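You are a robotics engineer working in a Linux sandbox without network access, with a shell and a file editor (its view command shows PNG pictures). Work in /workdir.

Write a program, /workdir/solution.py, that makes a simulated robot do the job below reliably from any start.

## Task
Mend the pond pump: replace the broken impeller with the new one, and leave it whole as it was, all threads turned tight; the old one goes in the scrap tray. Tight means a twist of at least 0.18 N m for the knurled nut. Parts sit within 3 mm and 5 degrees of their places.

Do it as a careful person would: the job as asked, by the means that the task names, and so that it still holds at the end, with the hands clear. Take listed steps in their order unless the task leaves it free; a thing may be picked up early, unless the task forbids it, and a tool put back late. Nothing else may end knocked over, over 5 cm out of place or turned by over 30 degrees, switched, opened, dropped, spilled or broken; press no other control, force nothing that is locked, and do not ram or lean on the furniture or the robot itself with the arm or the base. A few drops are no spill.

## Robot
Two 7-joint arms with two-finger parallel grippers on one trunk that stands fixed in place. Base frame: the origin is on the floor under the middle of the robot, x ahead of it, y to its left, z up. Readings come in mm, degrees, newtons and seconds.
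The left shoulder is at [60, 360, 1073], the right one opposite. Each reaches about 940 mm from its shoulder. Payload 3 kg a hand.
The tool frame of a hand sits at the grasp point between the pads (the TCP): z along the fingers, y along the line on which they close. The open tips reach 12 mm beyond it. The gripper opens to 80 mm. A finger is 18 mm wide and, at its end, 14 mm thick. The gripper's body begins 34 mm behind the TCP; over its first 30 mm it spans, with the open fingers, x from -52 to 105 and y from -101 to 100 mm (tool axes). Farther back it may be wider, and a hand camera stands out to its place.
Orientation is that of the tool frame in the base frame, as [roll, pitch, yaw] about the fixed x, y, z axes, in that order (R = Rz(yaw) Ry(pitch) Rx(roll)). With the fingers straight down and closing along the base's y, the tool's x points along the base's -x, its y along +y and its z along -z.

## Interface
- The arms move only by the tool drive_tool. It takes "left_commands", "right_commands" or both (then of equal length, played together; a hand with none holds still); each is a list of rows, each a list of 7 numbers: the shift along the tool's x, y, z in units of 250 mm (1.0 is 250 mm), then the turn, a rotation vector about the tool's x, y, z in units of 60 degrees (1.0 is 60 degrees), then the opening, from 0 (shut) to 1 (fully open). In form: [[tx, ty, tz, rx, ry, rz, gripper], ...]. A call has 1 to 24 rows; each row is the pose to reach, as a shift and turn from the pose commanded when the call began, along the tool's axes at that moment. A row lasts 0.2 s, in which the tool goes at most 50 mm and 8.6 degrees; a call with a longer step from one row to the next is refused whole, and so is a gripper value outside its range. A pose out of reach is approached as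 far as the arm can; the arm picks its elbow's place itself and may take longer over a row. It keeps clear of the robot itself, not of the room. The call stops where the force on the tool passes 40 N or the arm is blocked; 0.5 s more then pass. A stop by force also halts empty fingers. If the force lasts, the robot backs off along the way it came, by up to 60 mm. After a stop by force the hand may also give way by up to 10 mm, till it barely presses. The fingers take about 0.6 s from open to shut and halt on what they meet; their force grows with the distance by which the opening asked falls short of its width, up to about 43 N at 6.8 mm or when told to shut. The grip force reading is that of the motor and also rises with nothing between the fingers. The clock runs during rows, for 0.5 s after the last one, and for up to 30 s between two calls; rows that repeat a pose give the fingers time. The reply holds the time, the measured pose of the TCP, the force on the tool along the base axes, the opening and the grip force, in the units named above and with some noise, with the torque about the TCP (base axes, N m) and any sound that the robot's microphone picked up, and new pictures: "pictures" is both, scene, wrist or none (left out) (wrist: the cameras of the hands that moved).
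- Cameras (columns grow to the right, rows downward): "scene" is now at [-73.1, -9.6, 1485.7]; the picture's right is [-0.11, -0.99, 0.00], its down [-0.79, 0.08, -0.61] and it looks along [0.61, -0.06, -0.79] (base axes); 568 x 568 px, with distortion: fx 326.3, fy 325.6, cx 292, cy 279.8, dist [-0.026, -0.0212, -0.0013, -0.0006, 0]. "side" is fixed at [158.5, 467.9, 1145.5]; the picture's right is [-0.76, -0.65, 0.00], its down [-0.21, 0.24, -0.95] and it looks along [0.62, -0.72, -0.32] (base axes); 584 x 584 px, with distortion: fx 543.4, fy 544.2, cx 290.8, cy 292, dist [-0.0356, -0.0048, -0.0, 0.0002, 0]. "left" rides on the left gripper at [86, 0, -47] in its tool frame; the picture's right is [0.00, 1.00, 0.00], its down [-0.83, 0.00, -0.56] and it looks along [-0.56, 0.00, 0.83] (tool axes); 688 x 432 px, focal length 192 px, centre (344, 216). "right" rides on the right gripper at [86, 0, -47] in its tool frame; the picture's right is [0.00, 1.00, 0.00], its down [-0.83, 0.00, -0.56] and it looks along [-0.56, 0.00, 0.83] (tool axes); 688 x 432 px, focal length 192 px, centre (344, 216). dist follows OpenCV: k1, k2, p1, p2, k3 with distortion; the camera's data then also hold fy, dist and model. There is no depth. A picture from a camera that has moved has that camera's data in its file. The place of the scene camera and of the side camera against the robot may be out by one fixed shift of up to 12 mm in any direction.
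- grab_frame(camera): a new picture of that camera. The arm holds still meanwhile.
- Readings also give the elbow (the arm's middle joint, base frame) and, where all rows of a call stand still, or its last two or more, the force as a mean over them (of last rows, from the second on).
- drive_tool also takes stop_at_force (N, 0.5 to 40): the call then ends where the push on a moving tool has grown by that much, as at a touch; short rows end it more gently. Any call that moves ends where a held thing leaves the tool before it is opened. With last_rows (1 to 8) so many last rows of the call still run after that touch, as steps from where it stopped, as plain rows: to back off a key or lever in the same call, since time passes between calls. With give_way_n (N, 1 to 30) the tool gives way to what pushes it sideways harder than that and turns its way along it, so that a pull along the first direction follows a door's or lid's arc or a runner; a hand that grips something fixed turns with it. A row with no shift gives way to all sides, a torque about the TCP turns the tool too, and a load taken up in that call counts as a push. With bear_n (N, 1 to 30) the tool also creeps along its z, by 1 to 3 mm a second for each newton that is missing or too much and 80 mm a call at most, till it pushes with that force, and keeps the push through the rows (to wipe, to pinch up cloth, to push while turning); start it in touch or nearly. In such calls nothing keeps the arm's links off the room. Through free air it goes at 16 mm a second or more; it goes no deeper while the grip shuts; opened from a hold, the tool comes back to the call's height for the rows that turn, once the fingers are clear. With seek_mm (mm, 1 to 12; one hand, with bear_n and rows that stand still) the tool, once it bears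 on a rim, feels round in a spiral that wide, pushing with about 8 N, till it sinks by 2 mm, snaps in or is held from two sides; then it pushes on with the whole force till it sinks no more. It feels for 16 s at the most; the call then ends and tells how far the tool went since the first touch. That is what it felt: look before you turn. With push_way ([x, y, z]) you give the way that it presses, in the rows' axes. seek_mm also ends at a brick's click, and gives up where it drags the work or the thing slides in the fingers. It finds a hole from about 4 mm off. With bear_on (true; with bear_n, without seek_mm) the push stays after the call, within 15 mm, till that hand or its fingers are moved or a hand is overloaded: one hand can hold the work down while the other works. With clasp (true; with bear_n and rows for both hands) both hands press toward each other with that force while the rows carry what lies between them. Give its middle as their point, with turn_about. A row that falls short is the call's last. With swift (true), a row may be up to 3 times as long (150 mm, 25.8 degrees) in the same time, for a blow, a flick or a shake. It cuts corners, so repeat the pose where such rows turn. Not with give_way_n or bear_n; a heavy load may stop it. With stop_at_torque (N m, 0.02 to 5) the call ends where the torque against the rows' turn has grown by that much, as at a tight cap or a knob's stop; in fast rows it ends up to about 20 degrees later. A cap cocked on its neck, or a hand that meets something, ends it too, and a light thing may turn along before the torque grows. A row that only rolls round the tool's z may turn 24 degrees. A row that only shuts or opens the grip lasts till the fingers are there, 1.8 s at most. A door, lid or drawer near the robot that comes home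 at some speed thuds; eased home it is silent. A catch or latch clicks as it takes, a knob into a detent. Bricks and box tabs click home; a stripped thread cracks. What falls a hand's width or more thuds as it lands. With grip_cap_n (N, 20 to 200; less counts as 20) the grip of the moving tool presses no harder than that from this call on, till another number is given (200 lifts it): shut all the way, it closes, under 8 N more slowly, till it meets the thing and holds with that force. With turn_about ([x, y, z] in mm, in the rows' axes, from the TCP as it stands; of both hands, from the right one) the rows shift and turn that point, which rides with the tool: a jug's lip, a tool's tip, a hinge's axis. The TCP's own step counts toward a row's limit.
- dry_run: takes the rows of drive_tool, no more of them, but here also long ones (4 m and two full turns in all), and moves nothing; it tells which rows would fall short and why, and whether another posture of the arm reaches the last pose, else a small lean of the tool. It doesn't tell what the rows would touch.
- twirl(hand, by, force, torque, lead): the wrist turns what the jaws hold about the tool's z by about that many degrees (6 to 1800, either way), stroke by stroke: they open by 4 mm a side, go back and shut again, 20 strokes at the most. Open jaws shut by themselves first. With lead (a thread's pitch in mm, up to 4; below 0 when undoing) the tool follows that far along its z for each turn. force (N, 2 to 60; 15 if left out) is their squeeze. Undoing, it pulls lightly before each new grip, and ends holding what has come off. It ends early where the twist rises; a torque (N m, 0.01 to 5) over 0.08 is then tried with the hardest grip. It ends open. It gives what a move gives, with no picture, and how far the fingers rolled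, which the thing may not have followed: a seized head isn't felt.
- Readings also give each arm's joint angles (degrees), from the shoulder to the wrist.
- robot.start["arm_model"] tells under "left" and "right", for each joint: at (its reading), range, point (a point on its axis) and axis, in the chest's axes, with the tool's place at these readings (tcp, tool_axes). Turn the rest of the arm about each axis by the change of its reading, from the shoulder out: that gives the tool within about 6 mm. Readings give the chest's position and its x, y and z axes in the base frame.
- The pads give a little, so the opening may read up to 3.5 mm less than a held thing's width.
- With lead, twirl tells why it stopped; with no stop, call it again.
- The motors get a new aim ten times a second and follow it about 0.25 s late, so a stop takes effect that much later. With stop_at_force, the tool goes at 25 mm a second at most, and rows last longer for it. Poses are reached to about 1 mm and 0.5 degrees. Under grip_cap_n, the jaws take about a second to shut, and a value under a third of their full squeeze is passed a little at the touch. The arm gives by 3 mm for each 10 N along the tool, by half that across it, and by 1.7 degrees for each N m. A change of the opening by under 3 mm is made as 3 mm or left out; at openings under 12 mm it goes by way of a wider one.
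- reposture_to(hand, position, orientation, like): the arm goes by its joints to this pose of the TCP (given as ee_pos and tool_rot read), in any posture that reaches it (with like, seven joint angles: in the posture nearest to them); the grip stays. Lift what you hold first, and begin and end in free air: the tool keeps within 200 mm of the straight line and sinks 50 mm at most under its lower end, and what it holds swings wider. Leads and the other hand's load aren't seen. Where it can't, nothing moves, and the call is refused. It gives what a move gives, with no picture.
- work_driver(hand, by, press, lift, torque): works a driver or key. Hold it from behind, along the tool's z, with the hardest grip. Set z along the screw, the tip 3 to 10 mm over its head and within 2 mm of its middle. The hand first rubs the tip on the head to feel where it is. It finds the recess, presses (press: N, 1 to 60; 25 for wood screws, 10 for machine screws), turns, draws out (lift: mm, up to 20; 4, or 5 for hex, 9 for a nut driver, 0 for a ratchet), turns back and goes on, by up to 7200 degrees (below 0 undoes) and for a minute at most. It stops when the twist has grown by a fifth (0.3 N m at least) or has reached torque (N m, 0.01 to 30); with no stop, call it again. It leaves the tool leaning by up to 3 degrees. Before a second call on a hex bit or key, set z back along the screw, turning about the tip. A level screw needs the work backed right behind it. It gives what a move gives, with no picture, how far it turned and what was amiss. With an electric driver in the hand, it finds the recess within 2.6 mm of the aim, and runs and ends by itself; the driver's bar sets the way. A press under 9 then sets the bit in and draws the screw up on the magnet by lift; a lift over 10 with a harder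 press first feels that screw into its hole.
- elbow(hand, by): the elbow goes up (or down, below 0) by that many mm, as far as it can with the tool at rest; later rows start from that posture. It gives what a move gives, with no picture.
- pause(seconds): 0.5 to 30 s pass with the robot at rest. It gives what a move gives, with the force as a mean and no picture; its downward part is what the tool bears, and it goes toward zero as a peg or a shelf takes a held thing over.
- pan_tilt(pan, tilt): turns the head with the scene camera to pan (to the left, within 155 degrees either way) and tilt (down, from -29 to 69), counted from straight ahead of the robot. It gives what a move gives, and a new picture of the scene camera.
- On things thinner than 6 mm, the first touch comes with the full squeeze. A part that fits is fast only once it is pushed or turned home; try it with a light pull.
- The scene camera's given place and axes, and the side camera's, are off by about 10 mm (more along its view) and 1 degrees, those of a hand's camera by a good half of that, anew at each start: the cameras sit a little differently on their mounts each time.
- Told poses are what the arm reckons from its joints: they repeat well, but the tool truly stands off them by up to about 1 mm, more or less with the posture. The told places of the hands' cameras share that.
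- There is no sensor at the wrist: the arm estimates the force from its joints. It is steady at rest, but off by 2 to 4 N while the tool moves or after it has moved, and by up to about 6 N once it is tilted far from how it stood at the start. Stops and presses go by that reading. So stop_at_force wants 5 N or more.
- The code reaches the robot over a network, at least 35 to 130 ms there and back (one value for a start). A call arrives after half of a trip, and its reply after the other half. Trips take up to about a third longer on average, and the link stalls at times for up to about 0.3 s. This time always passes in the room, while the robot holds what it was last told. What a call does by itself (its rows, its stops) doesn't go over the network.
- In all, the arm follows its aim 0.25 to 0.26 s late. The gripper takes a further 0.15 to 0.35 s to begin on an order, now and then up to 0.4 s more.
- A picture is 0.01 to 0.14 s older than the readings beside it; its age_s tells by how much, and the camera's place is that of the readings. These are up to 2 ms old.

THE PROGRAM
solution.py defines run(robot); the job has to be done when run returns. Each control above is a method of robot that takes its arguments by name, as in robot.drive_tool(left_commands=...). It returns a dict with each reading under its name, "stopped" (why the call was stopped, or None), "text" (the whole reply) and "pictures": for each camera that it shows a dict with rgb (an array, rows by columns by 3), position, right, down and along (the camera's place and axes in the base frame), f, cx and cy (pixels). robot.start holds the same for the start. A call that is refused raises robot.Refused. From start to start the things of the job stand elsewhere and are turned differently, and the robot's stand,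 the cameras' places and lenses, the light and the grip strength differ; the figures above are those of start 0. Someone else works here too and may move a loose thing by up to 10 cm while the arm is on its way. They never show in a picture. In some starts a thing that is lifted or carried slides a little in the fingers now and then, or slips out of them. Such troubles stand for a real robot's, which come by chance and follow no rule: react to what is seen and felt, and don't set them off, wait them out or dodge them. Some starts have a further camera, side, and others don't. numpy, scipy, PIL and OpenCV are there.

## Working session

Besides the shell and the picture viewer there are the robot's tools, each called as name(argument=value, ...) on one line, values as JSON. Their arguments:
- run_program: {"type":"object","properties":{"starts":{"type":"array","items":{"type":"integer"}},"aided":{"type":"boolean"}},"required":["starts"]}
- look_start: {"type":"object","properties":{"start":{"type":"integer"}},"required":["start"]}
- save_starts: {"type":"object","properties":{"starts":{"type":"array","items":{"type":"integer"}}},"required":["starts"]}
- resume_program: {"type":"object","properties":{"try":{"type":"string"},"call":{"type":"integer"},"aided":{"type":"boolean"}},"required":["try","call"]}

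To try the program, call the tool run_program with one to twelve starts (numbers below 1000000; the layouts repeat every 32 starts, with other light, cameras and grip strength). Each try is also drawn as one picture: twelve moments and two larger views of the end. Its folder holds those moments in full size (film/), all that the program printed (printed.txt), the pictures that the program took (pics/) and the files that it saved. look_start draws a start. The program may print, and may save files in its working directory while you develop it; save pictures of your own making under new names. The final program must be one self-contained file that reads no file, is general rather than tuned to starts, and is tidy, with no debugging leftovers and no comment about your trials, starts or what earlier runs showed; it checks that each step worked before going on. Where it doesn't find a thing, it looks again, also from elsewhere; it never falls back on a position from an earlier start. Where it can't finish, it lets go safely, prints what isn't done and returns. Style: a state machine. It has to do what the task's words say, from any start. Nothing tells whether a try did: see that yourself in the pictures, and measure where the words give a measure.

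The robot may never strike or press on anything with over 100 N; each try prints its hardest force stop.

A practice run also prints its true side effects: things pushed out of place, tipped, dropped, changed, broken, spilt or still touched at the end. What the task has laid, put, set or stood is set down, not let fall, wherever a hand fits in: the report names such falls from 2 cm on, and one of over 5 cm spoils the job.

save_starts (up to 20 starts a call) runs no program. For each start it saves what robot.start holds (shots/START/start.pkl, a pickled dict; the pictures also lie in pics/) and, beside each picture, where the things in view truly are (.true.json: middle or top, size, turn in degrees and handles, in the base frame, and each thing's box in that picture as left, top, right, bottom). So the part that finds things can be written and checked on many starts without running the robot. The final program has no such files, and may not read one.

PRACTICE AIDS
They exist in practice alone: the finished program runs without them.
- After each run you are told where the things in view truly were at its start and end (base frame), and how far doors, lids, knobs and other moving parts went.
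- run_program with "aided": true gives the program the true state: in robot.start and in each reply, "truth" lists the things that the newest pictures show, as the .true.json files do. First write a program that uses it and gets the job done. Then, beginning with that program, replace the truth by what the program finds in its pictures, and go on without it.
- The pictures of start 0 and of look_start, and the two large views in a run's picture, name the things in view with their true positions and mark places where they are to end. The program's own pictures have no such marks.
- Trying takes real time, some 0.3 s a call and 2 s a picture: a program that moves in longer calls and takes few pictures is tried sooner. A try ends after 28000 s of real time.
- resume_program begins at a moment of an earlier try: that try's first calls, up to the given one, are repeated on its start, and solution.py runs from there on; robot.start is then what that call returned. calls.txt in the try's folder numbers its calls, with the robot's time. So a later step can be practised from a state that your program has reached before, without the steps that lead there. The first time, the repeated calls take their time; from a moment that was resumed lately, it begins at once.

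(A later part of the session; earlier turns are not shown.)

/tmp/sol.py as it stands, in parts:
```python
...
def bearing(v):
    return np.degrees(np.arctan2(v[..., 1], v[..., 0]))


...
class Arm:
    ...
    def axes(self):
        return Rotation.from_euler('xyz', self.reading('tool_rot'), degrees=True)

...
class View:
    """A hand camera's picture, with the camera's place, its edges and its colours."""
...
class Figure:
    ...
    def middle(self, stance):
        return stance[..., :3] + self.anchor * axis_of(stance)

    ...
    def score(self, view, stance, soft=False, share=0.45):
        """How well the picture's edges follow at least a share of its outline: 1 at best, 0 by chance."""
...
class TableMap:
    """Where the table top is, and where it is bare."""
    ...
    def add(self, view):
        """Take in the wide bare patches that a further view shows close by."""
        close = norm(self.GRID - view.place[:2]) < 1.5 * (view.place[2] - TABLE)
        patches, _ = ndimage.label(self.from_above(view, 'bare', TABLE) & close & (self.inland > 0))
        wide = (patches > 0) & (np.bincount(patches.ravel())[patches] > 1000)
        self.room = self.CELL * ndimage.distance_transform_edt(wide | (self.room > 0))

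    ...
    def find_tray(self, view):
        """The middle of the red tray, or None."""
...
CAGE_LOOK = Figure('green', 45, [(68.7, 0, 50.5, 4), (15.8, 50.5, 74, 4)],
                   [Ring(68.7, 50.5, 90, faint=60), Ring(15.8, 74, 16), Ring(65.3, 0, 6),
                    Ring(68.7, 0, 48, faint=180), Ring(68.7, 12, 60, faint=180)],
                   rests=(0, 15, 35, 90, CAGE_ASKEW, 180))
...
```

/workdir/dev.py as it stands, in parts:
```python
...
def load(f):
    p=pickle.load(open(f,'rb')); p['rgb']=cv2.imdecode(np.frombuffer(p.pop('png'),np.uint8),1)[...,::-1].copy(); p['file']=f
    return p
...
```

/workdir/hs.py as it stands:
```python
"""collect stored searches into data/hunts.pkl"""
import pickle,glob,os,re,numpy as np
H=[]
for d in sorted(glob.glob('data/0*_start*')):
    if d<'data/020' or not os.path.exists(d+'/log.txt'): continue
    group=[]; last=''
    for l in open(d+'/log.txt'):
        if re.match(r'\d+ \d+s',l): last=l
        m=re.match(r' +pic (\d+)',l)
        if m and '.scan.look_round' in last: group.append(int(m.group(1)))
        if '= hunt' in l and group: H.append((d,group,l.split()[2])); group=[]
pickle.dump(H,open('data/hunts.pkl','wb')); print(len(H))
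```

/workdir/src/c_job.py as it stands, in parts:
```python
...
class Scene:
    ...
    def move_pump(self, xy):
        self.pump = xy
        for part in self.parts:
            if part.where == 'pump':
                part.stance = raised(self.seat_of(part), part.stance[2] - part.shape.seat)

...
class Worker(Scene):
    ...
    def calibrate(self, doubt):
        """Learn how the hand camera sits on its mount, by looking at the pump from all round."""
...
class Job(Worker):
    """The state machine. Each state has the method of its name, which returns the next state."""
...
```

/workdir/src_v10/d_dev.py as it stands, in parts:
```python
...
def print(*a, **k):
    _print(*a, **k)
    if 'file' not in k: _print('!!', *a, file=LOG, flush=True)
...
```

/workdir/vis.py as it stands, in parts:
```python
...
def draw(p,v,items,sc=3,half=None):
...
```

```bash
cd /workdir && mkdir -p data/p5018 && cp runs/044_start5018/pics/* data/p5018/ && cat vis.py | head -20 && cat > r18.py <<'EOF'
import json, glob
from ht import *
np.set_printoptions(precision=1, suppress=True, linewidth=200)
def pic(n):
    f=glob.glob(f'data/p5018/{n:03d}_*.json')[0]; p=json.load(open(f)); p['rgb']=cv2.imread(f[:-4]+'png')[...,::-1]; return p
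def job():
    j=Job(R); j.arm=j.fitter=j.arms[0]; j.use=lambda a:None
    j.move_pump(np.array([730.,223.]))
    V=[View(pic(n)) for n in (10,12,13,15,16)]; j.look_round=lambda xy,z,t:[V.pop(0) for _ in t]
    j.calibrate(20); m=j.arm.mount
    j.home=j.bench=j.pump
    j.table=TableMap(View(pic(2),m),j.pump)
    for n in (18,20,21,23,25,26,28): j.table.add(View(pic(n),m))
    j.tray=j.table.find_tray(View(pic(2),m))
    j.new.where='lost'; j.cage.where='lost'
    return j,m
if __name__=='__main__':
    j,m=job(); print(m,j.pump,j.tray)
    ns=sorted(int(f.split('/')[-1][:3]) for f in glob.glob('data/p5018/*_left.json'))
    for n in ns:
        if 36<n<171:
            v=View(pic(n),m); tcp=v.told_place+v.told_axes.apply([0,45,87]); print(n,tcp,round(float(bearing(v.axes[:2,2]))),end='; ')
EOF
python3 r18.py
```

```text
from dev import *
import time,os
exec(open('src/a_motion.py').read()); exec(open('src/b_vision.py').read())
def draw(p,v,items,sc=3,half=None):
    im=cv2.resize((255*(p['rgb']/255.)**0.7).astype(np.uint8),None,fx=sc,fy=sc,interpolation=cv2.INTER_CUBIC); A=[]
    for f,s in items:
        px,n,seen=f.outline(v,s); A.append(px)
        for q in px[seen]: cv2.circle(im,tuple(np.round((q+.5)*sc-.5).astype(int).tolist()),1,(255,255,0),-1)
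    if half==0: return im
    A=np.concatenate(A); c=(A.max(0)+A.min(0))/2*sc; h=int((half or np.ptp(A,axis=0).max()/2+10)*sc)
    return cv2.resize(cv2.getRectSubPix(im,(2*h,2*h),tuple(c.tolist())),(300,300),interpolation=cv2.INTER_AREA)
[ 1.4  6.2  1.7 -0.5  0.2 -0.4] [730.1 222. ] [855.1 -43.9]
37 [715.1 291.  940.7] -56; 39 [714.6 291.4 940.6] 45; 40 [832.6 275.4 974.4] 69; 42 [833.6 274.3 974.5] -51; 43 [832.3 274.5 974.5] -172; 44 [707.2 249.2 989.5] -174; 46 [708.6 248.6 989.9] -55; 47 [708.3 249.6 990. ] 66; 48 [714.5 291.3 980.7] 44; 50 [714.6 290.6 980.8] -56; 51 [837.2 361.4 975.1] -165; 53 [838.  361.2 974.2] -45; 54 [837.8 361.5 974.8] 75; 55 [830.5 251.4 971.8] 67; 57 [830.7 250.7 972.1] -52; 58 [829.7 250.9 972.5] -173; 59 [835.2 274.  956. ] -172; 61 [836.2 274.  955.6] -51; 62 [836.2 274.8 956.1] 69; 63 [714.2 491.4 941. ] 62; 65 [714.9 490.  940.9] -38; 66 [719.  299.8 958.2] 70; 68 [719.7 298.8 958.1] -50; 69 [719.1 298.9 958.2] -170; 70 [715.1  89.9 940.1] -72; 72 [715.   91.6 940.5] 28; 73 [719.4 335.1 902.1] 73; 75 [720.  333.3 901.3] -47; 76 [718.9 333.7 902.3] -167; 77 [835.8 297.2 969.9] -54; 79 [836.2 297.5 969.7] 46; 80 [ 822.8  464.4 1015.3] 83; 82 [ 823.9  463.3 1014.9] -37; 83 [ 822.2  462.8 1015. ] -157; 84 [714.7 691.1 940.2] -23; 85 [714.  690.8 940.6] 77; 86 [ 757.6  691.4 1003.2] 101; 88 [ 759.   690.8 1003.3] -19; 89 [ 757.6  691.  1003. ] -140; 90 [730.  222.6 885.2] -11; 91 [730.  222.6 885.5] -11; 92 [730.4 222.5 985.2] -11; 93 [730.6 222.7 884.9] -11; 94 [ 730.3  222.  1085.3] -11; 96 [730.  222.5 885.6] -11; 97 [730.  222.4 885.6] -11; 100 [715.4 290.2 940.5] -55; 101 [714.4 291.1 940.8] 45; 102 [720.4 286.7 948.2] 69; 104 [720.9 285.8 947.6] -51; 105 [719.5 286.3 948. ] -172; 106 [833.  274.9 972.9] -172; 108 [833.6 274.4 972.6]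 -51; 109 [833.3 275.7 972.7] 69; 110 [714.3 291.6 980.4] 44; 111 [714.6 290.3 979.9] -56; 112 [837.8 361.4 972.5] -165; 114 [838.7 361.2 972.3] -45; 115 [838.2 362.2 971.8] 76; 116 [714.2 491.2 940.5] 62; 117 [715.2 489.9 940.8] -38; 118 [715.   90.  940.4] -73; 120 [714.4  91.4 940.5] 28; 121 [719.9 315.8 900.1] 71; 122 [720.5 315.  899.7] -49; 123 [719.9 314.7 899.2] -169; 125 [836.5 296.9 970. ] -54; 126 [835.8 297.2 969.9] 46; 127 [ 822.4  461.6 1017.3] 83; 129 [ 823.   461.1 1016.8] -37; 130 [ 823.   460.1 1016.8] -158; 131 [714.  690.3 940.9] -23; 132 [713.9 690.9 941.3] 77; 133 [ 756.6  691.6 1005.1] 101; 134 [ 758.2  691.2 1005.3] -19; 135 [ 757.5  690.1 1005.7] -140; 136 [730.7 223.  884.9] -11; 138 [730.7 223.1 885.3] -11; 139 [730.8 221.6 985. ] -11; 140 [730.8 223.2 886.2] -11; 141 [ 730.5  222.3 1084.8] -11; 142 [730.1 222.6 885.3] -11; 143 [730.2 222.7 885.6] -11; 146 [715.  290.1 940.1] -55; 147 [715.  290.5 940.5] 44; 148 [720.3 286.  948. ] 69; 150 [720.5 285.8 947.5] -51; 151 [719.7 285.7 948.2] -172; 154 [716.2 313.4 880.5] -82; 165 [720.9 643.5 880.4] -142; 166 [721.7 644.4 879.8] -22; 167 [721.9 644.1 880.6] 98; 168 [731.1 222.3 885.6] -11; 169 [731.  222.6 885.5] -11; 170 [769.  253.5 879. ] 163; 
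```

```bash
cd /workdir && cat > r18b.py <<'EOF'
from r18 import *
j,m=job()
def scan(ns,xy,within):
    V=[View(pic(n),m) for n in ns]; j.look_round=lambda *a:V; t0=time.time()
    F=j.scan(j.cage,np.array(xy,float),900,within,())
    print(ns,f'{time.time()-t0:.0f}s'); 
    for c,s in F[:6]: print('   ',f'{c:.2f}',s,CAGE_LOOK.middle(s),[round(float(CAGE_LOOK.score(v,s)),2) for v in V])
    return V,F
if __name__=='__main__':
    V,F=scan((148,150,151),(720,286),60); T=F[0][1]
    for ns,xy,w in (((37,39),(715,291),180),((40,42,43),(833,275),60),((44,46,47),(708,249),60),((48,50),(715,291),400),((66,68,69),(719,299),60),((100,101),(715,291),180),((102,104,105),(720,286),60)):
        V,F=scan(ns,xy,w); print('   true:',[round(float(CAGE_LOOK.score(v,T)),2) for v in V])
    ims=[draw(pic(n),View(pic(n),m),[(CAGE_LOOK,T)],half=130) for n in (37,39,102,104,105,148,150,151)]
    cv2.imwrite('/tmp/m2.png',cv2.resize(np.vstack([np.hstack(ims[:4]),np.hstack(ims[4:])])[...,::-1],None,fx=1.3,fy=1.3))
EOF
python3 r18b.py
```

```text
Still running in the background as job /tmp/bash_jobs.1000/4cd2c5f84762 (pid 25590).
```

View /tmp/m2.png

```text
The path /tmp/m2.png does not exist. Please provide a valid path.
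```

```bash
cat /tmp/bash_jobs.1000/4cd2c5f84762/stdout
```

```text
(148, 150, 151) 139s
    0.87 [725.3 250.2 796.2  98.4  53.8] [720.  286.2 822.8] [0.89, 0.91, 0.92]
    0.37 [725.5 257.4 786.9 100.5  42.9] [719.9 287.5 819.8] [0.45, 0.32, 0.3]
    0.29 [720.2 275.9 794.2 251.5  14.5] [716.6 265.3 837.8] [0.09, 0.39, 0.33]
    0.26 [734.6 287.5 816.8 182.1  18.1] [720.6 287.  859.6] [0.11, 0.34, 0.27]
    0.26 [735.1 288.4 817.7 186.6  19.8] [720.  286.6 860. ] [0.12, 0.36, 0.26]
    0.25 [699.6 270.9 876.3 -11.3 160.1] [714.7 267.9 834. ] [0.12, 0.46, 0.06]
(37, 39) 128s
    0.55 [910.3 273.9 861.1 203.2 159.3] [895.7 267.7 819. ] [0.23, 0.6]
    0.53 [912.8 270.  862.1 182.8 161.3] [898.3 269.3 819.5] [0.37, 0.54]
    0.50 [910.2 271.2 860.7 198.8 160.5] [895.9 266.4 818.3] [0.3, 0.5]
    0.40 [689.1 265.9 842.7 318.8  34.5] [708.2 249.1 879.8] [0.55, 0.11]
    0.39 [903.  250.7 874.6 220.7 154.5] [888.4 238.  834. ] [0.26, 0.46]
    0.37 [710.5 256.9 843.3  33.6  37.2] [733.1 271.9 879.1] [0.46, 0.19]
   true: [0.38, 0.21]
(40, 42, 43) 23s
    0.23 [772.7 237.3 842.6  44.3  38.4] [792.7 256.8 877.9] [0.02, 0.11, 0.49]
    0.22 [789.5 271.3 883.7 218.9 152.1] [773.1 258.  844. ] [0.04, 0.03, 0.49]
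    0.22 [786.9 269.4 874.9 219.  159.4] [774.6 259.4 832.8] [0.09, 0.01, 0.45]
    0.21 [773.2 239.4 839.9  45.5  35.9] [791.7 258.2 876.4] [0.02, 0.1, 0.43]
    0.21 [764.4 269.5 841.4  -3.   35.5] [790.4 268.1 878.1] [-0.02, 0.02, 0.52]
    0.19 [794.8 247.1 878.8 159.9 156.9] [778.2 253.2 837.5] [0.08, -0.05, 0.41]
   true: [0.19, 0.22, 0.24]
(44, 46, 47) 75s
    0.31 [726.4 276.6 779.6 303.2  30.3] [738.8 257.6 818.5] [0.21, 0.49, 0.21]
    0.31 [726.4 276.9 780.7 301.5  32.6] [739.1 256.2 818.6] [0.18, 0.46, 0.22]
    0.30 [731.9 254.8 883.3 267.  158.9] [731.  238.6 841.3] [0.4, 0.29, 0.1]
    0.30 [726.2 295.9 779.6 257.1  29.8] [721.2 274.  818.6] [0.25, 0.38, 0.24]
    0.30 [743.6 230.4 790.8 193.8  39.3] [715.9 223.6 825.7] [0.12, 0.18, 0.5]
    0.29 [734.1 307.9 766.1 178.6  14.9] [722.6 308.2 809.6] [-0.02, 0.29, 0.34]
   true: [0.23, 0.25, 0.19]
(48, 50) 95s
    0.49 [971.4 369.  818.  339.8 152.9] [990.6 362.  777.9] [0.43, 0.51]
    0.47 [971.2 369.4 817.9 339.6 152.4] [990.7 362.1 778. ] [0.44, 0.52]
    0.41 [970.7 233.5 816.8 344.5 156.3] [988.2 228.6 775.6] [0.25, 0.49]
    0.38 [974.3 265.4 756.7 309.8  12. ] [980.2 258.2 800.7] [0.53, 0.09]
    0.37 [962.1 212.5 817.2 328.2 142. ] [985.7 197.9 781.7] [0.47, 0.56]
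    0.37 [979.8 270.9 778.3 252.9  36.9] [971.8 245.1 814.3] [0.42, 0.28]
   true: [0.26, 0.35]
(66, 68, 69) 105s
    0.27 [735.8 258.5 779.3 144.6  30.1] [717.5 271.6 818.2] [0.19, 0.41, 0.15]
    0.26 [736.9 312.3 849.2 220.2  35.7] [716.8 295.3 885.7] [0.09, 0.28, 0.32]
    0.25 [709.9 277.8 781.7 284.8  30.2] [715.7 255.9 820.6] [0.16, 0.09, 0.43]
    0.25 [737.  311.7 849.7 219.5  36.1] [716.6 294.8 886.1] [0.07, 0.26, 0.35]
    0.24 [722.5 244.9 802.1   0.    0. ] [722.5 244.9 847.1] [0.18, 0.18, 0.34]
    0.24 [700.2 278.1 883.8 -17.7 161.8] [713.6 273.9 841.1] [0.07, 0.5, 0.05]
   true: [0.14, 0.39, 0.21]
(100, 101) 139s
    0.86 [725.6 250.4 796.2  98.2  53.8] [720.4 286.3 822.8] [0.88, 0.92]
    0.51 [910.7 272.4 862.2 199.5 162.9] [898.3 268.  819.2] [0.23, 0.55]
    0.48 [908.8 271.1 865.8 194.8 166.1] [898.4 268.3 822.1] [0.31, 0.57]
    0.46 [729.1 252.5 790.  103.9  46.3] [721.2 284.1 821.1] [0.42, 0.47]
    0.43 [907.8 272.4 864.5 197.5 163.1] [895.4 268.5 821.5] [0.23, 0.57]
    0.43 [907.6 248.5 871.7 223.  157.3] [894.9 236.6 830.2] [0.29, 0.5]
   true: [0.87, 0.9]
(102, 104, 105) 131s
    0.32 [725.8 254.6 775.8  86.7  15.8] [726.5 266.8 819.1] [0.12, 0.48, 0.29]
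    0.28 [707.5 266.8 781.5   2.3  28.1] [728.7 267.6 821.2] [0.06, 0.17, 0.49]
    0.27 [700.7 278.  819.2 298.8  15.5] [706.5 267.4 862.5] [0.18, 0.42, 0.13]
    0.27 [735.4 287.6 816.4 183.2  19.3] [720.5 286.8 858.9] [0.13, 0.33, 0.27]
    0.25 [735.9 289.8 820.2 186.   17.2] [722.7 288.4 863.2] [0.07, 0.38, 0.25]
    0.25 [737.7 277.4 825.9 195.   38.9] [710.4 270.1 860.9] [0.1, 0.42, 0.2]
   true: [0.88, 0.89, 0.94]
```

View /tmp/m2.png

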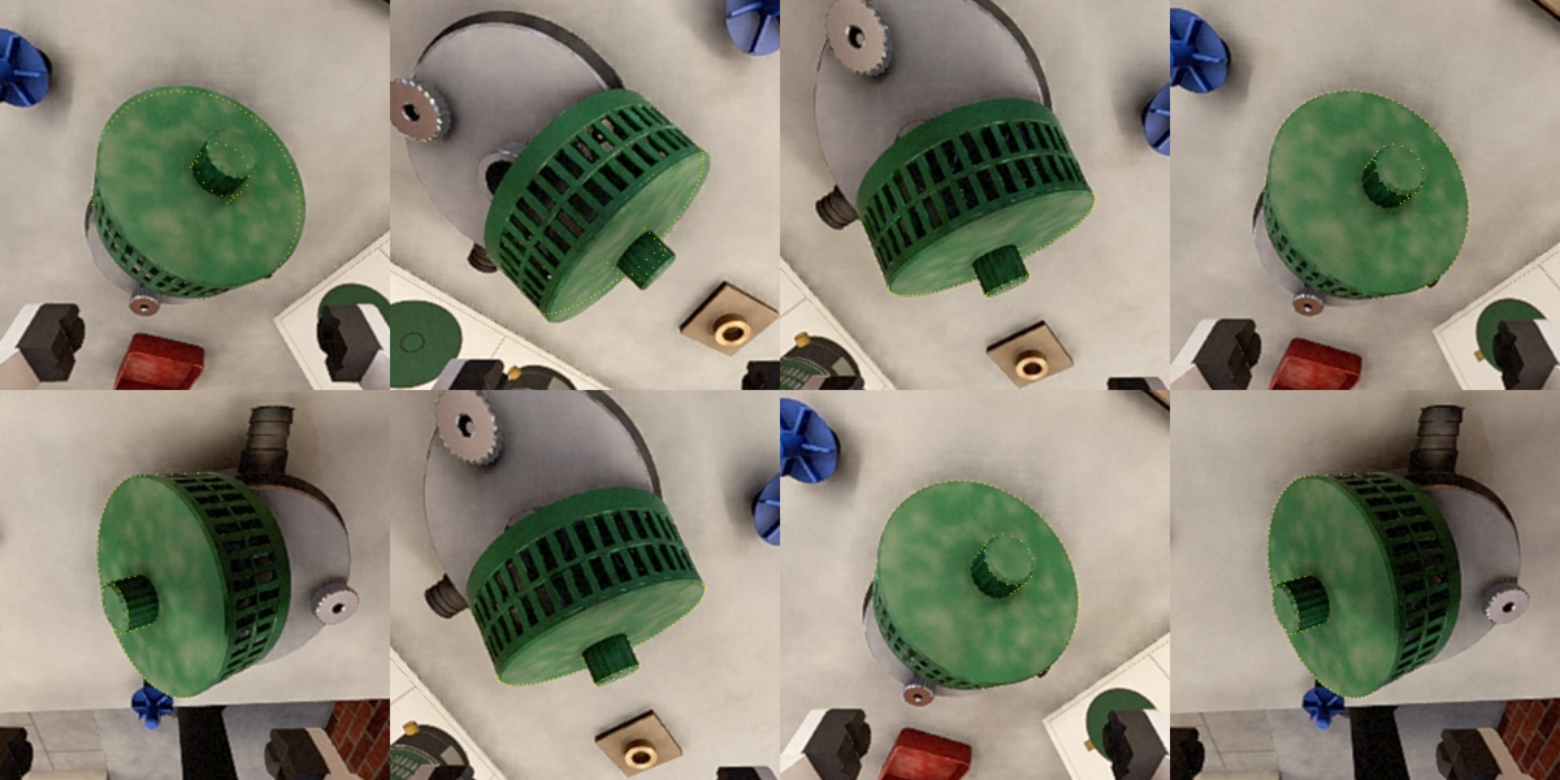

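```bash
cd /workdir && python3 hs.py && cat > hl.py <<'EOF'
from ht import *
H=[h for h in pickle.load(open('data/hunts.pkl','rb')) if h[2] in('green','dark')]
for d,g,t in H:
    try: P=[pickle.load(open(f'{d}/v{n:03d}.pkl','rb')) for n in g]
    except Exception as e: continue
    name='strainer cage' if t=='green' else 'pump cover'
    T=[x for p in P for x in p['truth'] or [] if x['name']==name]
    print(d[5:],f'{g[0]}x{len(g)}',t,(np.round(T[0]['centre']).astype(int).tolist(),T[0].get('tilt')) if T else '-',end=' | ')
EOF
python3 hl.py; cat dev.py | head -30
```

```text
1727
020_start33 24x2 dark ([673, 163, 844], 4) | 020_start33 26x3 dark ([673, 163, 844], 4) | 020_start33 30x3 dark ([801, 259, 756], 0) | 020_start37 53x2 dark ([639, 489, 756], 0) | 020_start37 55x3 dark ([639, 489, 756], 0) | 020_start37 60x3 dark ([610, 547, 756], 0) | 020_start39 212x2 green ([764, -437, 777], 0) | 020_start39 214x3 green ([764, -437, 777], 0) | 020_start43 79x2 green ([648, -20, 777], 0) | 020_start43 81x3 green ([648, -20, 777], 0) | 021_start72 51x2 dark ([648, -215, 765], 8) | 021_start72 53x3 dark ([648, -215, 765], 8) | 021_start72 58x3 dark ([650, -267, 756], 0) | 021_start74 16x2 green ([684, 40, 841], 0) | 021_start74 18x3 green ([684, 40, 841], 0) | 021_start81 96x2 green ([816, 352, 777], 0) | 021_start81 98x3 green ([816, 352, 777], 0) | 021_start81 105x2 green ([806, 353, 777], 0) | 021_start81 107x3 green ([806, 353, 777], 0) | 021_start86 21x2 green ([794, -131, 817], 49) | 021_start86 23x3 green ([794, -131, 817], 49) | 021_start86 27x3 green ([770, -527, 777], 0) | 021_start91 16x2 green ([697, -145, 815], 44) | 021_start91 18x3 green ([697, -145, 815], 44) | 021_start91 22x3 green ([635, -550, 777], 0) | 021_start91 58x2 dark ([657, -145, 785], 30) | 021_start91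 60x3 dark ([657, -145, 785], 30) | 021_start91 64x3 dark ([634, -214, 756], 0) | 022_start119 61x2 green - | 022_start119 63x3 green - | 024_start131 21x2 green ([786, -265, 783], 180) | 024_start131 23x3 green ([786, -265, 783], 180) | 024_start134 91x2 green ([610, -429, 792], 13) | 024_start134 93x3 green ([610, -429, 792], 13) | 024_start134 97x3 green ([554, -580, 777], 0) | 024_start143 48x2 dark ([731, 273, 756], 0) | 024_start143 50x3 dark ([731, 273, 756], 0) | 024_start143 55x3 dark ([761, 330, 756], 0) | 024_start143 83x2 green ([757, 431, 777], 0) | 024_start143 85x3 green ([757, 431, 777], 0) | 024_start151 223x2 green ([690, 468, 777], 0) | 024_start151 225x3 green ([690, 468, 777], 0) | 024_start156 24x2 dark ([681, 261, 756], 0) | 024_start156 26x3 dark ([681, 261, 756], 0) | 024_start156 30x3 dark ([659, 315, 756], 0) | 025_start131 1x2 green ([786, -265, 783], 180) | 025_start131 3x3 green ([786, -265, 783], 180) | 026_start131 1x2 green ([786, -265, 783], 180) | 026_start131 3x3 green ([786, -265, 783], 180) | 026_start131 7x3 green ([729, -689, 750], 76) | 026_start131 10x2 green ([729, -689, 750], 76) | 026_start131 12x3 green ([729, -689, 750], 76) | 026_start131 15x4 green ([729, -689, 750], 76) | 026_start131 19x3 green ([729, -689, 750], 76) | 026_start131 22x2 green ([729, -689, 750], 76) | 026_start131 24x4 green ([729, -689, 750], 76) | 026_start131 28x3 green ([729, -689, 750], 76) | 026_start131 31x2 green ([729, -689, 750], 76) | 026_start131 33x2 green ([729, -689, 750], 76) | 026_start131 35x3 green ([729, -689, 750], 76) | 026_start131 38x3 green ([729, -689, 750], 76) | 026_start131 41x2 green ([729, -689, 750], 76) | 026_start131 43x2 green ([729, -689, 750], 76) | 026_start131 45x3 green ([729, -689, 750], 76) | 026_start131 48x3 green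 ([729, -689, 750], 76) | 027_start131 1x2 green ([786, -265, 783], 180) | 027_start131 3x3 green ([786, -265, 783], 180) | 027_start131 7x3 green ([761, -531, 780], 156) | 027_start131 12x2 green ([761, -531, 780], 156) | 027_start131 14x3 green ([761, -532, 780], 156) | 027_start131 18x2 green ([761, -532, 780], 156) | 027_start131 20x3 green ([761, -532, 780], 156) | 028_start131 1x2 green ([786, -265, 783], 180) | 028_start131 3x3 green ([786, -265, 783], 180) | 028_start131 7x3 green ([763, -532, 780], 156) | 029_start131 1x2 green ([786, -265, 783], 180) | 029_start131 3x3 green ([786, -265, 783], 180) | 029_start131 7x3 green ([765, -531, 780], 156) | 030_start131 1x2 green ([786, -265, 783], 180) | 030_start131 3x3 green ([786, -265, 783], 180) | 030_start131 7x3 green ([790, -474, 777], 180) | 030_start131 10x2 green ([790, -474, 777], 180) | 030_start131 12x3 green ([790, -474, 777], 180) | 030_start131 16x3 green ([789, -485, 810], 90) | 030_start131 20x3 green ([762, -531, 777], 0) | 032_start2012 16x2 green ([698, 411, 777], 180) | 032_start2012 18x3 green ([698, 411, 777], 180) | 032_start2012 81x3 green ([724, 486, 810], 90) | 032_start2012 84x2 green ([724, 486, 810], 90) | 032_start2012 86x3 green ([714, 472, 808], 90) | 032_start2012 90x2 green ([714, 472, 808], 90) | 032_start2012 92x3 green ([714, 472, 808], 90) | 032_start2012 96x2 green ([714, 472, 808], 90) | 032_start2012 98x3 green ([714, 472, 808], 90) | 032_start2012 102x2 green ([714, 472, 808], 90) | 032_start2012 104x3 green ([714, 472, 808], 90) | 032_start2012 111x2 green ([730, 491, 809], 93) | 032_start2012 113x3 green ([727, 493, 808], 90) | 032_start2012 117x3 green ([674, 544, 777], 0) | 032_start2013 16x2 green ([668, -206, 778], 178) | 032_start2013 18x3 green ([668, -208, 777], 180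) | 032_start2014 51x2 dark ([673, 195, 756], 0) | 032_start2014 53x3 dark ([673, 195, 756], 0) | 032_start2014 57x3 dark ([675, 140, 756], 0) | 032_start2015 33x2 dark ([661, -228, 756], 0) | 032_start2015 35x3 dark ([661, -228, 756], 0) | 032_start2015 39x3 dark ([634, -279, 756], 0) | 032_start2015 84x2 green ([549, -445, 777], 0) | 032_start2015 86x3 green ([549, -445, 777], 0) | 032_start2017 96x2 green ([638, 443, 777], 0) | 032_start2017 98x3 green ([638, 443, 777], 0) | 032_start2018 26x2 dark ([703, 33, 756], 0) | 032_start2018 28x3 dark ([703, 33, 756], 0) | 032_start2018 33x3 dark ([667, -43, 756], 0) | 032_start2018 97x2 green ([768, 362, 790], 11) | 032_start2018 99x3 green ([768, 362, 790], 11) | 032_start2018 103x3 green ([747, 453, 777], 0) | 032_start2019 97x2 green ([779, -475, 777], 0) | 032_start2019 99x3 green ([779, -475, 777], 0) | 032_start2019 106x2 green ([791, -430, 777], 0) | 032_start2019 108x3 green ([791, -430, 777], 0) | 032_start2021 24x2 dark ([702, 366, 826], 0) | 032_start2021 26x3 dark ([702, 366, 826], 0) | 032_start2023 98x2 green ([687, -368, 777], 0) | 032_start2023 100x3 green ([687, -368, 777], 0) | 033_start2012 16x2 green ([728, 413, 780], 156) | 033_start2012 18x3 green ([728, 413, 780], 156) | 033_start2012 21x3 green ([728, 413, 780], 156) | 033_start2012 24x2 green ([728, 413, 780], 156) | 033_start2012 26x3 green ([728, 413, 780], 156) | 033_start2012 30x3 green ([713, 571, 810], 90) | 033_start2012 94x3 green ([650, 404, 777], 0) | 033_start2013 16x2 green ([611, -415, 778], 176) | 033_start2013 18x3 green ([610, -413, 777], 180) | 033_start2013 21x3 green ([610, -413, 777], 180) | 033_start2013 24x3 green ([610, -413, 777], 180) | 033_start2013 27x2 green ([610, -413, 777], 180) | 033_start2013 29x3 green ([610, -413, 777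], 180) | 033_start2013 90x3 green ([694, -488, 810], 90) | 033_start2013 93x2 green ([694, -488, 810], 90) | 033_start2013 95x3 green ([692, -487, 810], 90) | 033_start2013 99x2 green ([630, 158, 777], 0) | 033_start2013 101x3 green ([630, 158, 777], 0) | 033_start2027 59x2 dark ([671, 335, 756], 0) | 033_start2027 61x3 dark ([671, 335, 756], 0) | 033_start2030 98x2 green ([788, 570, 777], 0) | 033_start2030 100x3 green ([788, 570, 777], 0) | 033_start2031 83x2 green ([638, 421, 784], 6) | 033_start2031 85x3 green ([638, 421, 784], 6) | 033_start2037 16x2 green ([713, 382, 777], 0) | 033_start2037 18x3 green ([713, 382, 777], 0) | 033_start2037 22x2 green ([735, 464, 784], 5) | 033_start2037 24x3 green ([735, 464, 784], 5) | 033_start2037 28x3 green ([763, 597, 777], 0) | 033_start2040 16x2 green ([648, -433, 42], 156) | 033_start2040 18x3 green ([647, -435, 42], 156) | 033_start2040 21x2 green ([647, -435, 42], 156) | 033_start2040 23x3 green ([646, -435, 42], 156) | 033_start2040 26x3 green ([646, -435, 42], 156) | 033_start2040 29x3 green ([646, -435, 42], 156) | 033_start2040 32x2 green ([646, -435, 42], 156) | 033_start2040 34x3 green ([646, -435, 42], 156) | 033_start2040 37x3 green ([646, -435, 42], 156) | 033_start2040 40x3 green ([646, -435, 42], 156) | 033_start2040 43x2 green ([646, -435, 42], 156) | 033_start2040 45x3 green ([646, -435, 42], 156) | 033_start2040 48x2 green ([646, -435, 42], 156) | 033_start2040 50x3 green ([646, -435, 42], 156) | 033_start2040 53x2 green ([646, -435, 42], 156) | 033_start2040 55x3 green ([646, -435, 42], 156) | 033_start2040 58x2 green ([646, -435, 42], 156) | 033_start2040 60x3 green ([646, -435, 42], 156) | 033_start2040 63x2 green ([646, -435, 42], 156) | 033_start2040 65x3 green ([646, -435, 42], 156) | 033_start2040 68x3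 green ([646, -435, 42], 156) | 033_start2040 71x2 green ([646, -435, 42], 156) | 033_start2040 73x3 green ([646, -435, 42], 156) | 033_start2040 76x3 green ([646, -435, 42], 156) | 033_start2040 79x3 green ([646, -435, 42], 156) | 033_start2040 82x2 green ([646, -435, 42], 156) | 033_start2040 84x2 green ([646, -435, 42], 156) | 033_start2040 86x3 green ([646, -435, 42], 156) | 033_start2040 89x2 green ([646, -435, 42], 156) | 033_start2040 91x3 green ([646, -435, 42], 156) | 033_start2040 94x3 green ([646, -435, 42], 156) | 033_start2040 97x2 green ([646, -435, 42], 156) | 033_start2040 99x2 green ([646, -435, 42], 156) | 033_start2040 101x3 green ([646, -435, 42], 156) | 033_start2040 104x3 green ([646, -435, 42], 156) | 033_start2040 107x2 green ([646, -435, 42], 156) | 033_start2040 109x3 green ([646, -435, 42], 156) | 033_start2040 112x3 green ([646, -435, 42], 156) | 033_start2040 115x2 green ([646, -435, 42], 156) | 033_start2040 117x3 green ([646, -435, 42], 156) | 033_start2040 120x3 green ([646, -435, 42], 156) | 033_start2040 123x2 green ([646, -435, 42], 156) | 033_start2040 125x3 green ([646, -435, 42], 156) | 033_start2040 128x2 green ([646, -435, 42], 156) | 033_start2040 130x3 green ([646, -435, 42], 156) | 033_start2040 133x3 green ([646, -435, 42], 156) | 033_start2040 136x2 green ([646, -435, 42], 156) | 033_start2040 138x3 green ([646, -435, 42], 156) | 033_start2040 141x2 green ([646, -435, 42], 156) | 033_start2040 143x3 green ([646, -435, 42], 156) | 033_start2040 146x3 green ([646, -435, 42], 156) | 033_start2040 149x3 green ([646, -435, 42], 156) | 033_start2040 152x2 green ([646, -435, 42], 156) | 033_start2040 154x3 green ([646, -435, 42], 156) | 033_start2040 157x2 green ([646, -435, 42], 156) | 033_start2040 159x2 green ([646, -435, 42], 156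) | 033_start2040 161x3 green ([646, -435, 42], 156) | 033_start2040 164x3 green ([646, -435, 42], 156) | 033_start2040 167x2 green ([646, -435, 42], 156) | 033_start2040 169x3 green ([646, -435, 42], 156) | 033_start2040 172x2 green ([646, -435, 42], 156) | 033_start2040 174x3 green ([646, -435, 42], 156) | 033_start2040 177x2 green ([646, -435, 42], 156) | 033_start2040 179x3 green ([646, -435, 42], 156) | 033_start2040 182x3 green ([646, -435, 42], 156) | 033_start2040 185x3 green ([646, -435, 42], 156) | 033_start2040 188x2 green ([646, -435, 42], 156) | 033_start2040 190x3 green ([646, -435, 42], 156) | 033_start2040 193x3 green ([646, -435, 42], 156) | 033_start2040 196x2 green ([646, -435, 42], 156) | 033_start2040 198x2 green ([646, -435, 42], 156) | 033_start2040 200x3 green ([646, -435, 42], 156) | 033_start2040 203x2 green ([646, -435, 42], 156) | 033_start2040 205x3 green ([646, -435, 42], 156) | 033_start2040 246x2 dark ([770, -229, 756], 0) | 033_start2040 248x3 dark ([770, -229, 756], 0) | 033_start2040 294x2 green ([646, -435, 42], 156) | 033_start2040 296x3 green ([646, -435, 42], 156) | 033_start2040 299x3 green ([646, -435, 42], 156) | 033_start2040 302x2 green ([646, -435, 42], 156) | 033_start2040 304x3 green ([646, -435, 42], 156) | 033_start2040 307x2 green ([646, -435, 42], 156) | 033_start2040 309x2 green ([646, -435, 42], 156) | 033_start2040 311x3 green ([646, -435, 42], 156) | 033_start2040 314x2 green ([646, -435, 42], 156) | 033_start2040 316x2 green ([646, -435, 42], 156) | 033_start2040 318x2 green ([646, -435, 42], 156) | 033_start2040 320x3 green ([646, -435, 42], 156) | 033_start2040 323x2 green ([646, -435, 42], 156) | 033_start2040 325x3 green ([646, -435, 42], 156) | 033_start2040 328x3 green ([646, -435, 42], 156) | 033_start2040 331x3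 green ([646, -435, 42], 156) | 033_start2040 334x2 green ([646, -435, 42], 156) | 033_start2040 336x3 green ([646, -435, 42], 156) | 033_start2040 339x2 green ([646, -435, 42], 156) | 033_start2040 341x2 green ([646, -435, 42], 156) | 033_start2040 343x3 green ([646, -435, 42], 156) | 033_start2040 346x2 green ([646, -435, 42], 156) | 033_start2040 348x2 green ([646, -435, 42], 156) | 033_start2040 350x2 green ([646, -435, 42], 156) | 033_start2040 352x3 green ([646, -435, 42], 156) | 033_start2040 355x2 green ([646, -435, 42], 156) | 033_start2040 357x3 green ([646, -435, 42], 156) | 033_start2040 360x3 green ([646, -435, 42], 156) | 033_start2040 363x2 green ([646, -435, 42], 156) | 033_start2040 365x3 green ([646, -435, 42], 156) | 033_start2040 368x2 green ([646, -435, 42], 156) | 033_start2040 370x2 green ([646, -435, 42], 156) | 033_start2040 372x3 green ([646, -435, 42], 156) | 033_start2040 375x2 green ([646, -435, 42], 156) | 033_start2040 377x3 green ([646, -435, 42], 156) | 033_start2040 380x2 green ([646, -435, 42], 156) | 033_start2040 382x2 green ([646, -435, 42], 156) | 033_start2040 384x2 green ([646, -435, 42], 156) | 033_start2040 386x3 green ([646, -435, 42], 156) | 033_start2040 389x3 green ([646, -435, 42], 156) | 033_start2040 392x2 green ([646, -435, 42], 156) | 033_start2040 394x3 green ([646, -435, 42], 156) | 033_start2040 397x2 green ([646, -435, 42], 156) | 033_start2040 399x2 green ([646, -435, 42], 156) | 033_start2040 401x3 green ([646, -435, 42], 156) | 033_start2040 404x2 green ([646, -435, 42], 156) | 033_start2040 406x3 green ([646, -435, 42], 156) | 033_start2040 409x2 green ([646, -435, 42], 156) | 033_start2040 411x2 green ([646, -435, 42], 156) | 033_start2040 413x3 green ([646, -435, 42], 156) | 033_start2040 416x2 green ([646, -435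, 42], 156) | 033_start2040 418x3 green ([646, -435, 42], 156) | 033_start2040 421x3 green ([646, -435, 42], 156) | 033_start2040 424x2 green ([646, -435, 42], 156) | 033_start2040 426x3 green ([646, -435, 42], 156) | 033_start2040 429x2 green ([646, -435, 42], 156) | 033_start2040 431x3 green ([646, -435, 42], 156) | 033_start2040 434x3 green ([646, -435, 42], 156) | 033_start2040 437x2 green ([646, -435, 42], 156) | 033_start2040 439x2 green ([646, -435, 42], 156) | 033_start2040 441x2 green ([646, -435, 42], 156) | 033_start2040 443x2 green ([646, -435, 42], 156) | 033_start2040 445x2 green ([646, -435, 42], 156) | 033_start2040 447x3 green ([646, -435, 42], 156) | 033_start2040 450x3 green ([646, -435, 42], 156) | 033_start2040 453x2 green ([646, -435, 42], 156) | 033_start2040 455x3 green ([646, -435, 42], 156) | 033_start2040 458x3 green ([646, -435, 42], 156) | 033_start2040 461x2 green ([646, -435, 42], 156) | 033_start2040 463x3 green ([646, -435, 42], 156) | 033_start2040 466x2 green ([646, -435, 42], 156) | 033_start2040 468x2 green ([646, -435, 42], 156) | 033_start2040 470x2 green ([646, -435, 42], 156) | 033_start2040 472x2 green ([646, -435, 42], 156) | 033_start2040 474x2 green ([646, -435, 42], 156) | 033_start2040 476x3 green ([646, -435, 42], 156) | 033_start2040 479x3 green ([646, -435, 42], 156) | 033_start2040 482x2 green ([646, -435, 42], 156) | 033_start2040 484x3 green ([646, -435, 42], 156) | 033_start2040 487x2 green ([646, -435, 42], 156) | 033_start2040 489x2 green ([646, -435, 42], 156) | 033_start2040 491x3 green ([646, -435, 42], 156) | 033_start2040 494x2 green ([646, -435, 42], 156) | 033_start2040 496x3 green ([646, -435, 42], 156) | 033_start2040 499x2 green ([646, -435, 42], 156) | 033_start2040 501x2 green ([646, -435, 42], 156) | 033_start2040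 503x3 green ([646, -435, 42], 156) | 035_start3002 24x2 dark - | 035_start3002 26x3 dark - | 035_start3002 30x3 dark - | 035_start3015 31x2 dark - | 035_start3015 33x3 dark - | 035_start3016 74x2 green - | 035_start3016 76x3 green - | 035_start3020 26x2 dark - | 035_start3020 28x3 dark - | 035_start3020 32x3 dark - | 036_start3028 16x2 green ([792, 64, 841], 0) | 036_start3028 18x3 green ([792, 64, 841], 0) | 036_start3029 49x2 dark ([748, 357, 756], 0) | 036_start3029 51x3 dark ([748, 357, 756], 0) | 036_start3029 55x3 dark ([755, 412, 756], 0) | 036_start3029 95x2 green ([765, 557, 777], 0) | 036_start3029 97x3 green ([765, 557, 777], 0) | 036_start3030 101x2 green ([768, -408, 792], 13) | 036_start3030 103x3 green ([768, -408, 792], 13) | 036_start3030 107x3 green ([699, -525, 777], 0) | 041_start4021 21x2 green - | 041_start4021 23x3 green - | 041_start4021 26x2 dark - | 041_start4021 28x3 dark - | 042_start4020 26x2 dark - | 042_start4020 28x3 dark - | 042_start4020 33x3 dark - | 042_start4029 56x2 dark - | 042_start4029 58x3 dark - | import pickle,glob,cv2,numpy as np
from scipy.spatial.transform import Rotation as Rot
np.set_printoptions(precision=2, suppress=True, linewidth=200)
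def load(f):
    p=pickle.load(open(f,'rb')); p['rgb']=cv2.imdecode(np.frombuffer(p.pop('png'),np.uint8),1)[...,::-1].copy(); p['file']=f
    return p
def loadall(pat): return [load(f) for f in sorted(glob.glob(pat))]
def tool(p):
    r=p['read'];h=p['cam']
    return np.array(r[h+'_ee_pos']),Rot.from_euler('xyz',r[h+'_tool_rot'],degrees=True).as_matrix()
def grid(ims,cols,out='pics/m.png',sc=1,labels=None):
    ims=[np.dstack([i]*3) if i.ndim==2 else i for i in ims]
    ims=[cv2.resize(np.ascontiguousarray(i),None,fx=sc,fy=sc,interpolation=cv2.INTER_CUBIC if sc>1 else cv2.INTER_AREA) for i in ims]
    if labels:
        for i,l in zip(ims,labels): cv2.putText(i,str(l),(3,14),0,0.45,(255,255,0),1)
    H=max(i.shape[0] for i in ims);W=max(i.shape[1] for i in ims);rows=(len(ims)+cols-1)//cols
    g=np.zeros((rows*H,cols*W,3),np.uint8)
    for k,i in enumerate(ims): g[k//cols*H:k//cols*H+i.shape[0],k%cols*W:k%cols*W+i.shape[1]]=i
    cv2.imwrite(out,g[...,::-1])
def tr(p,name): return [t for t in p['truth'] if t['name']==name]
```

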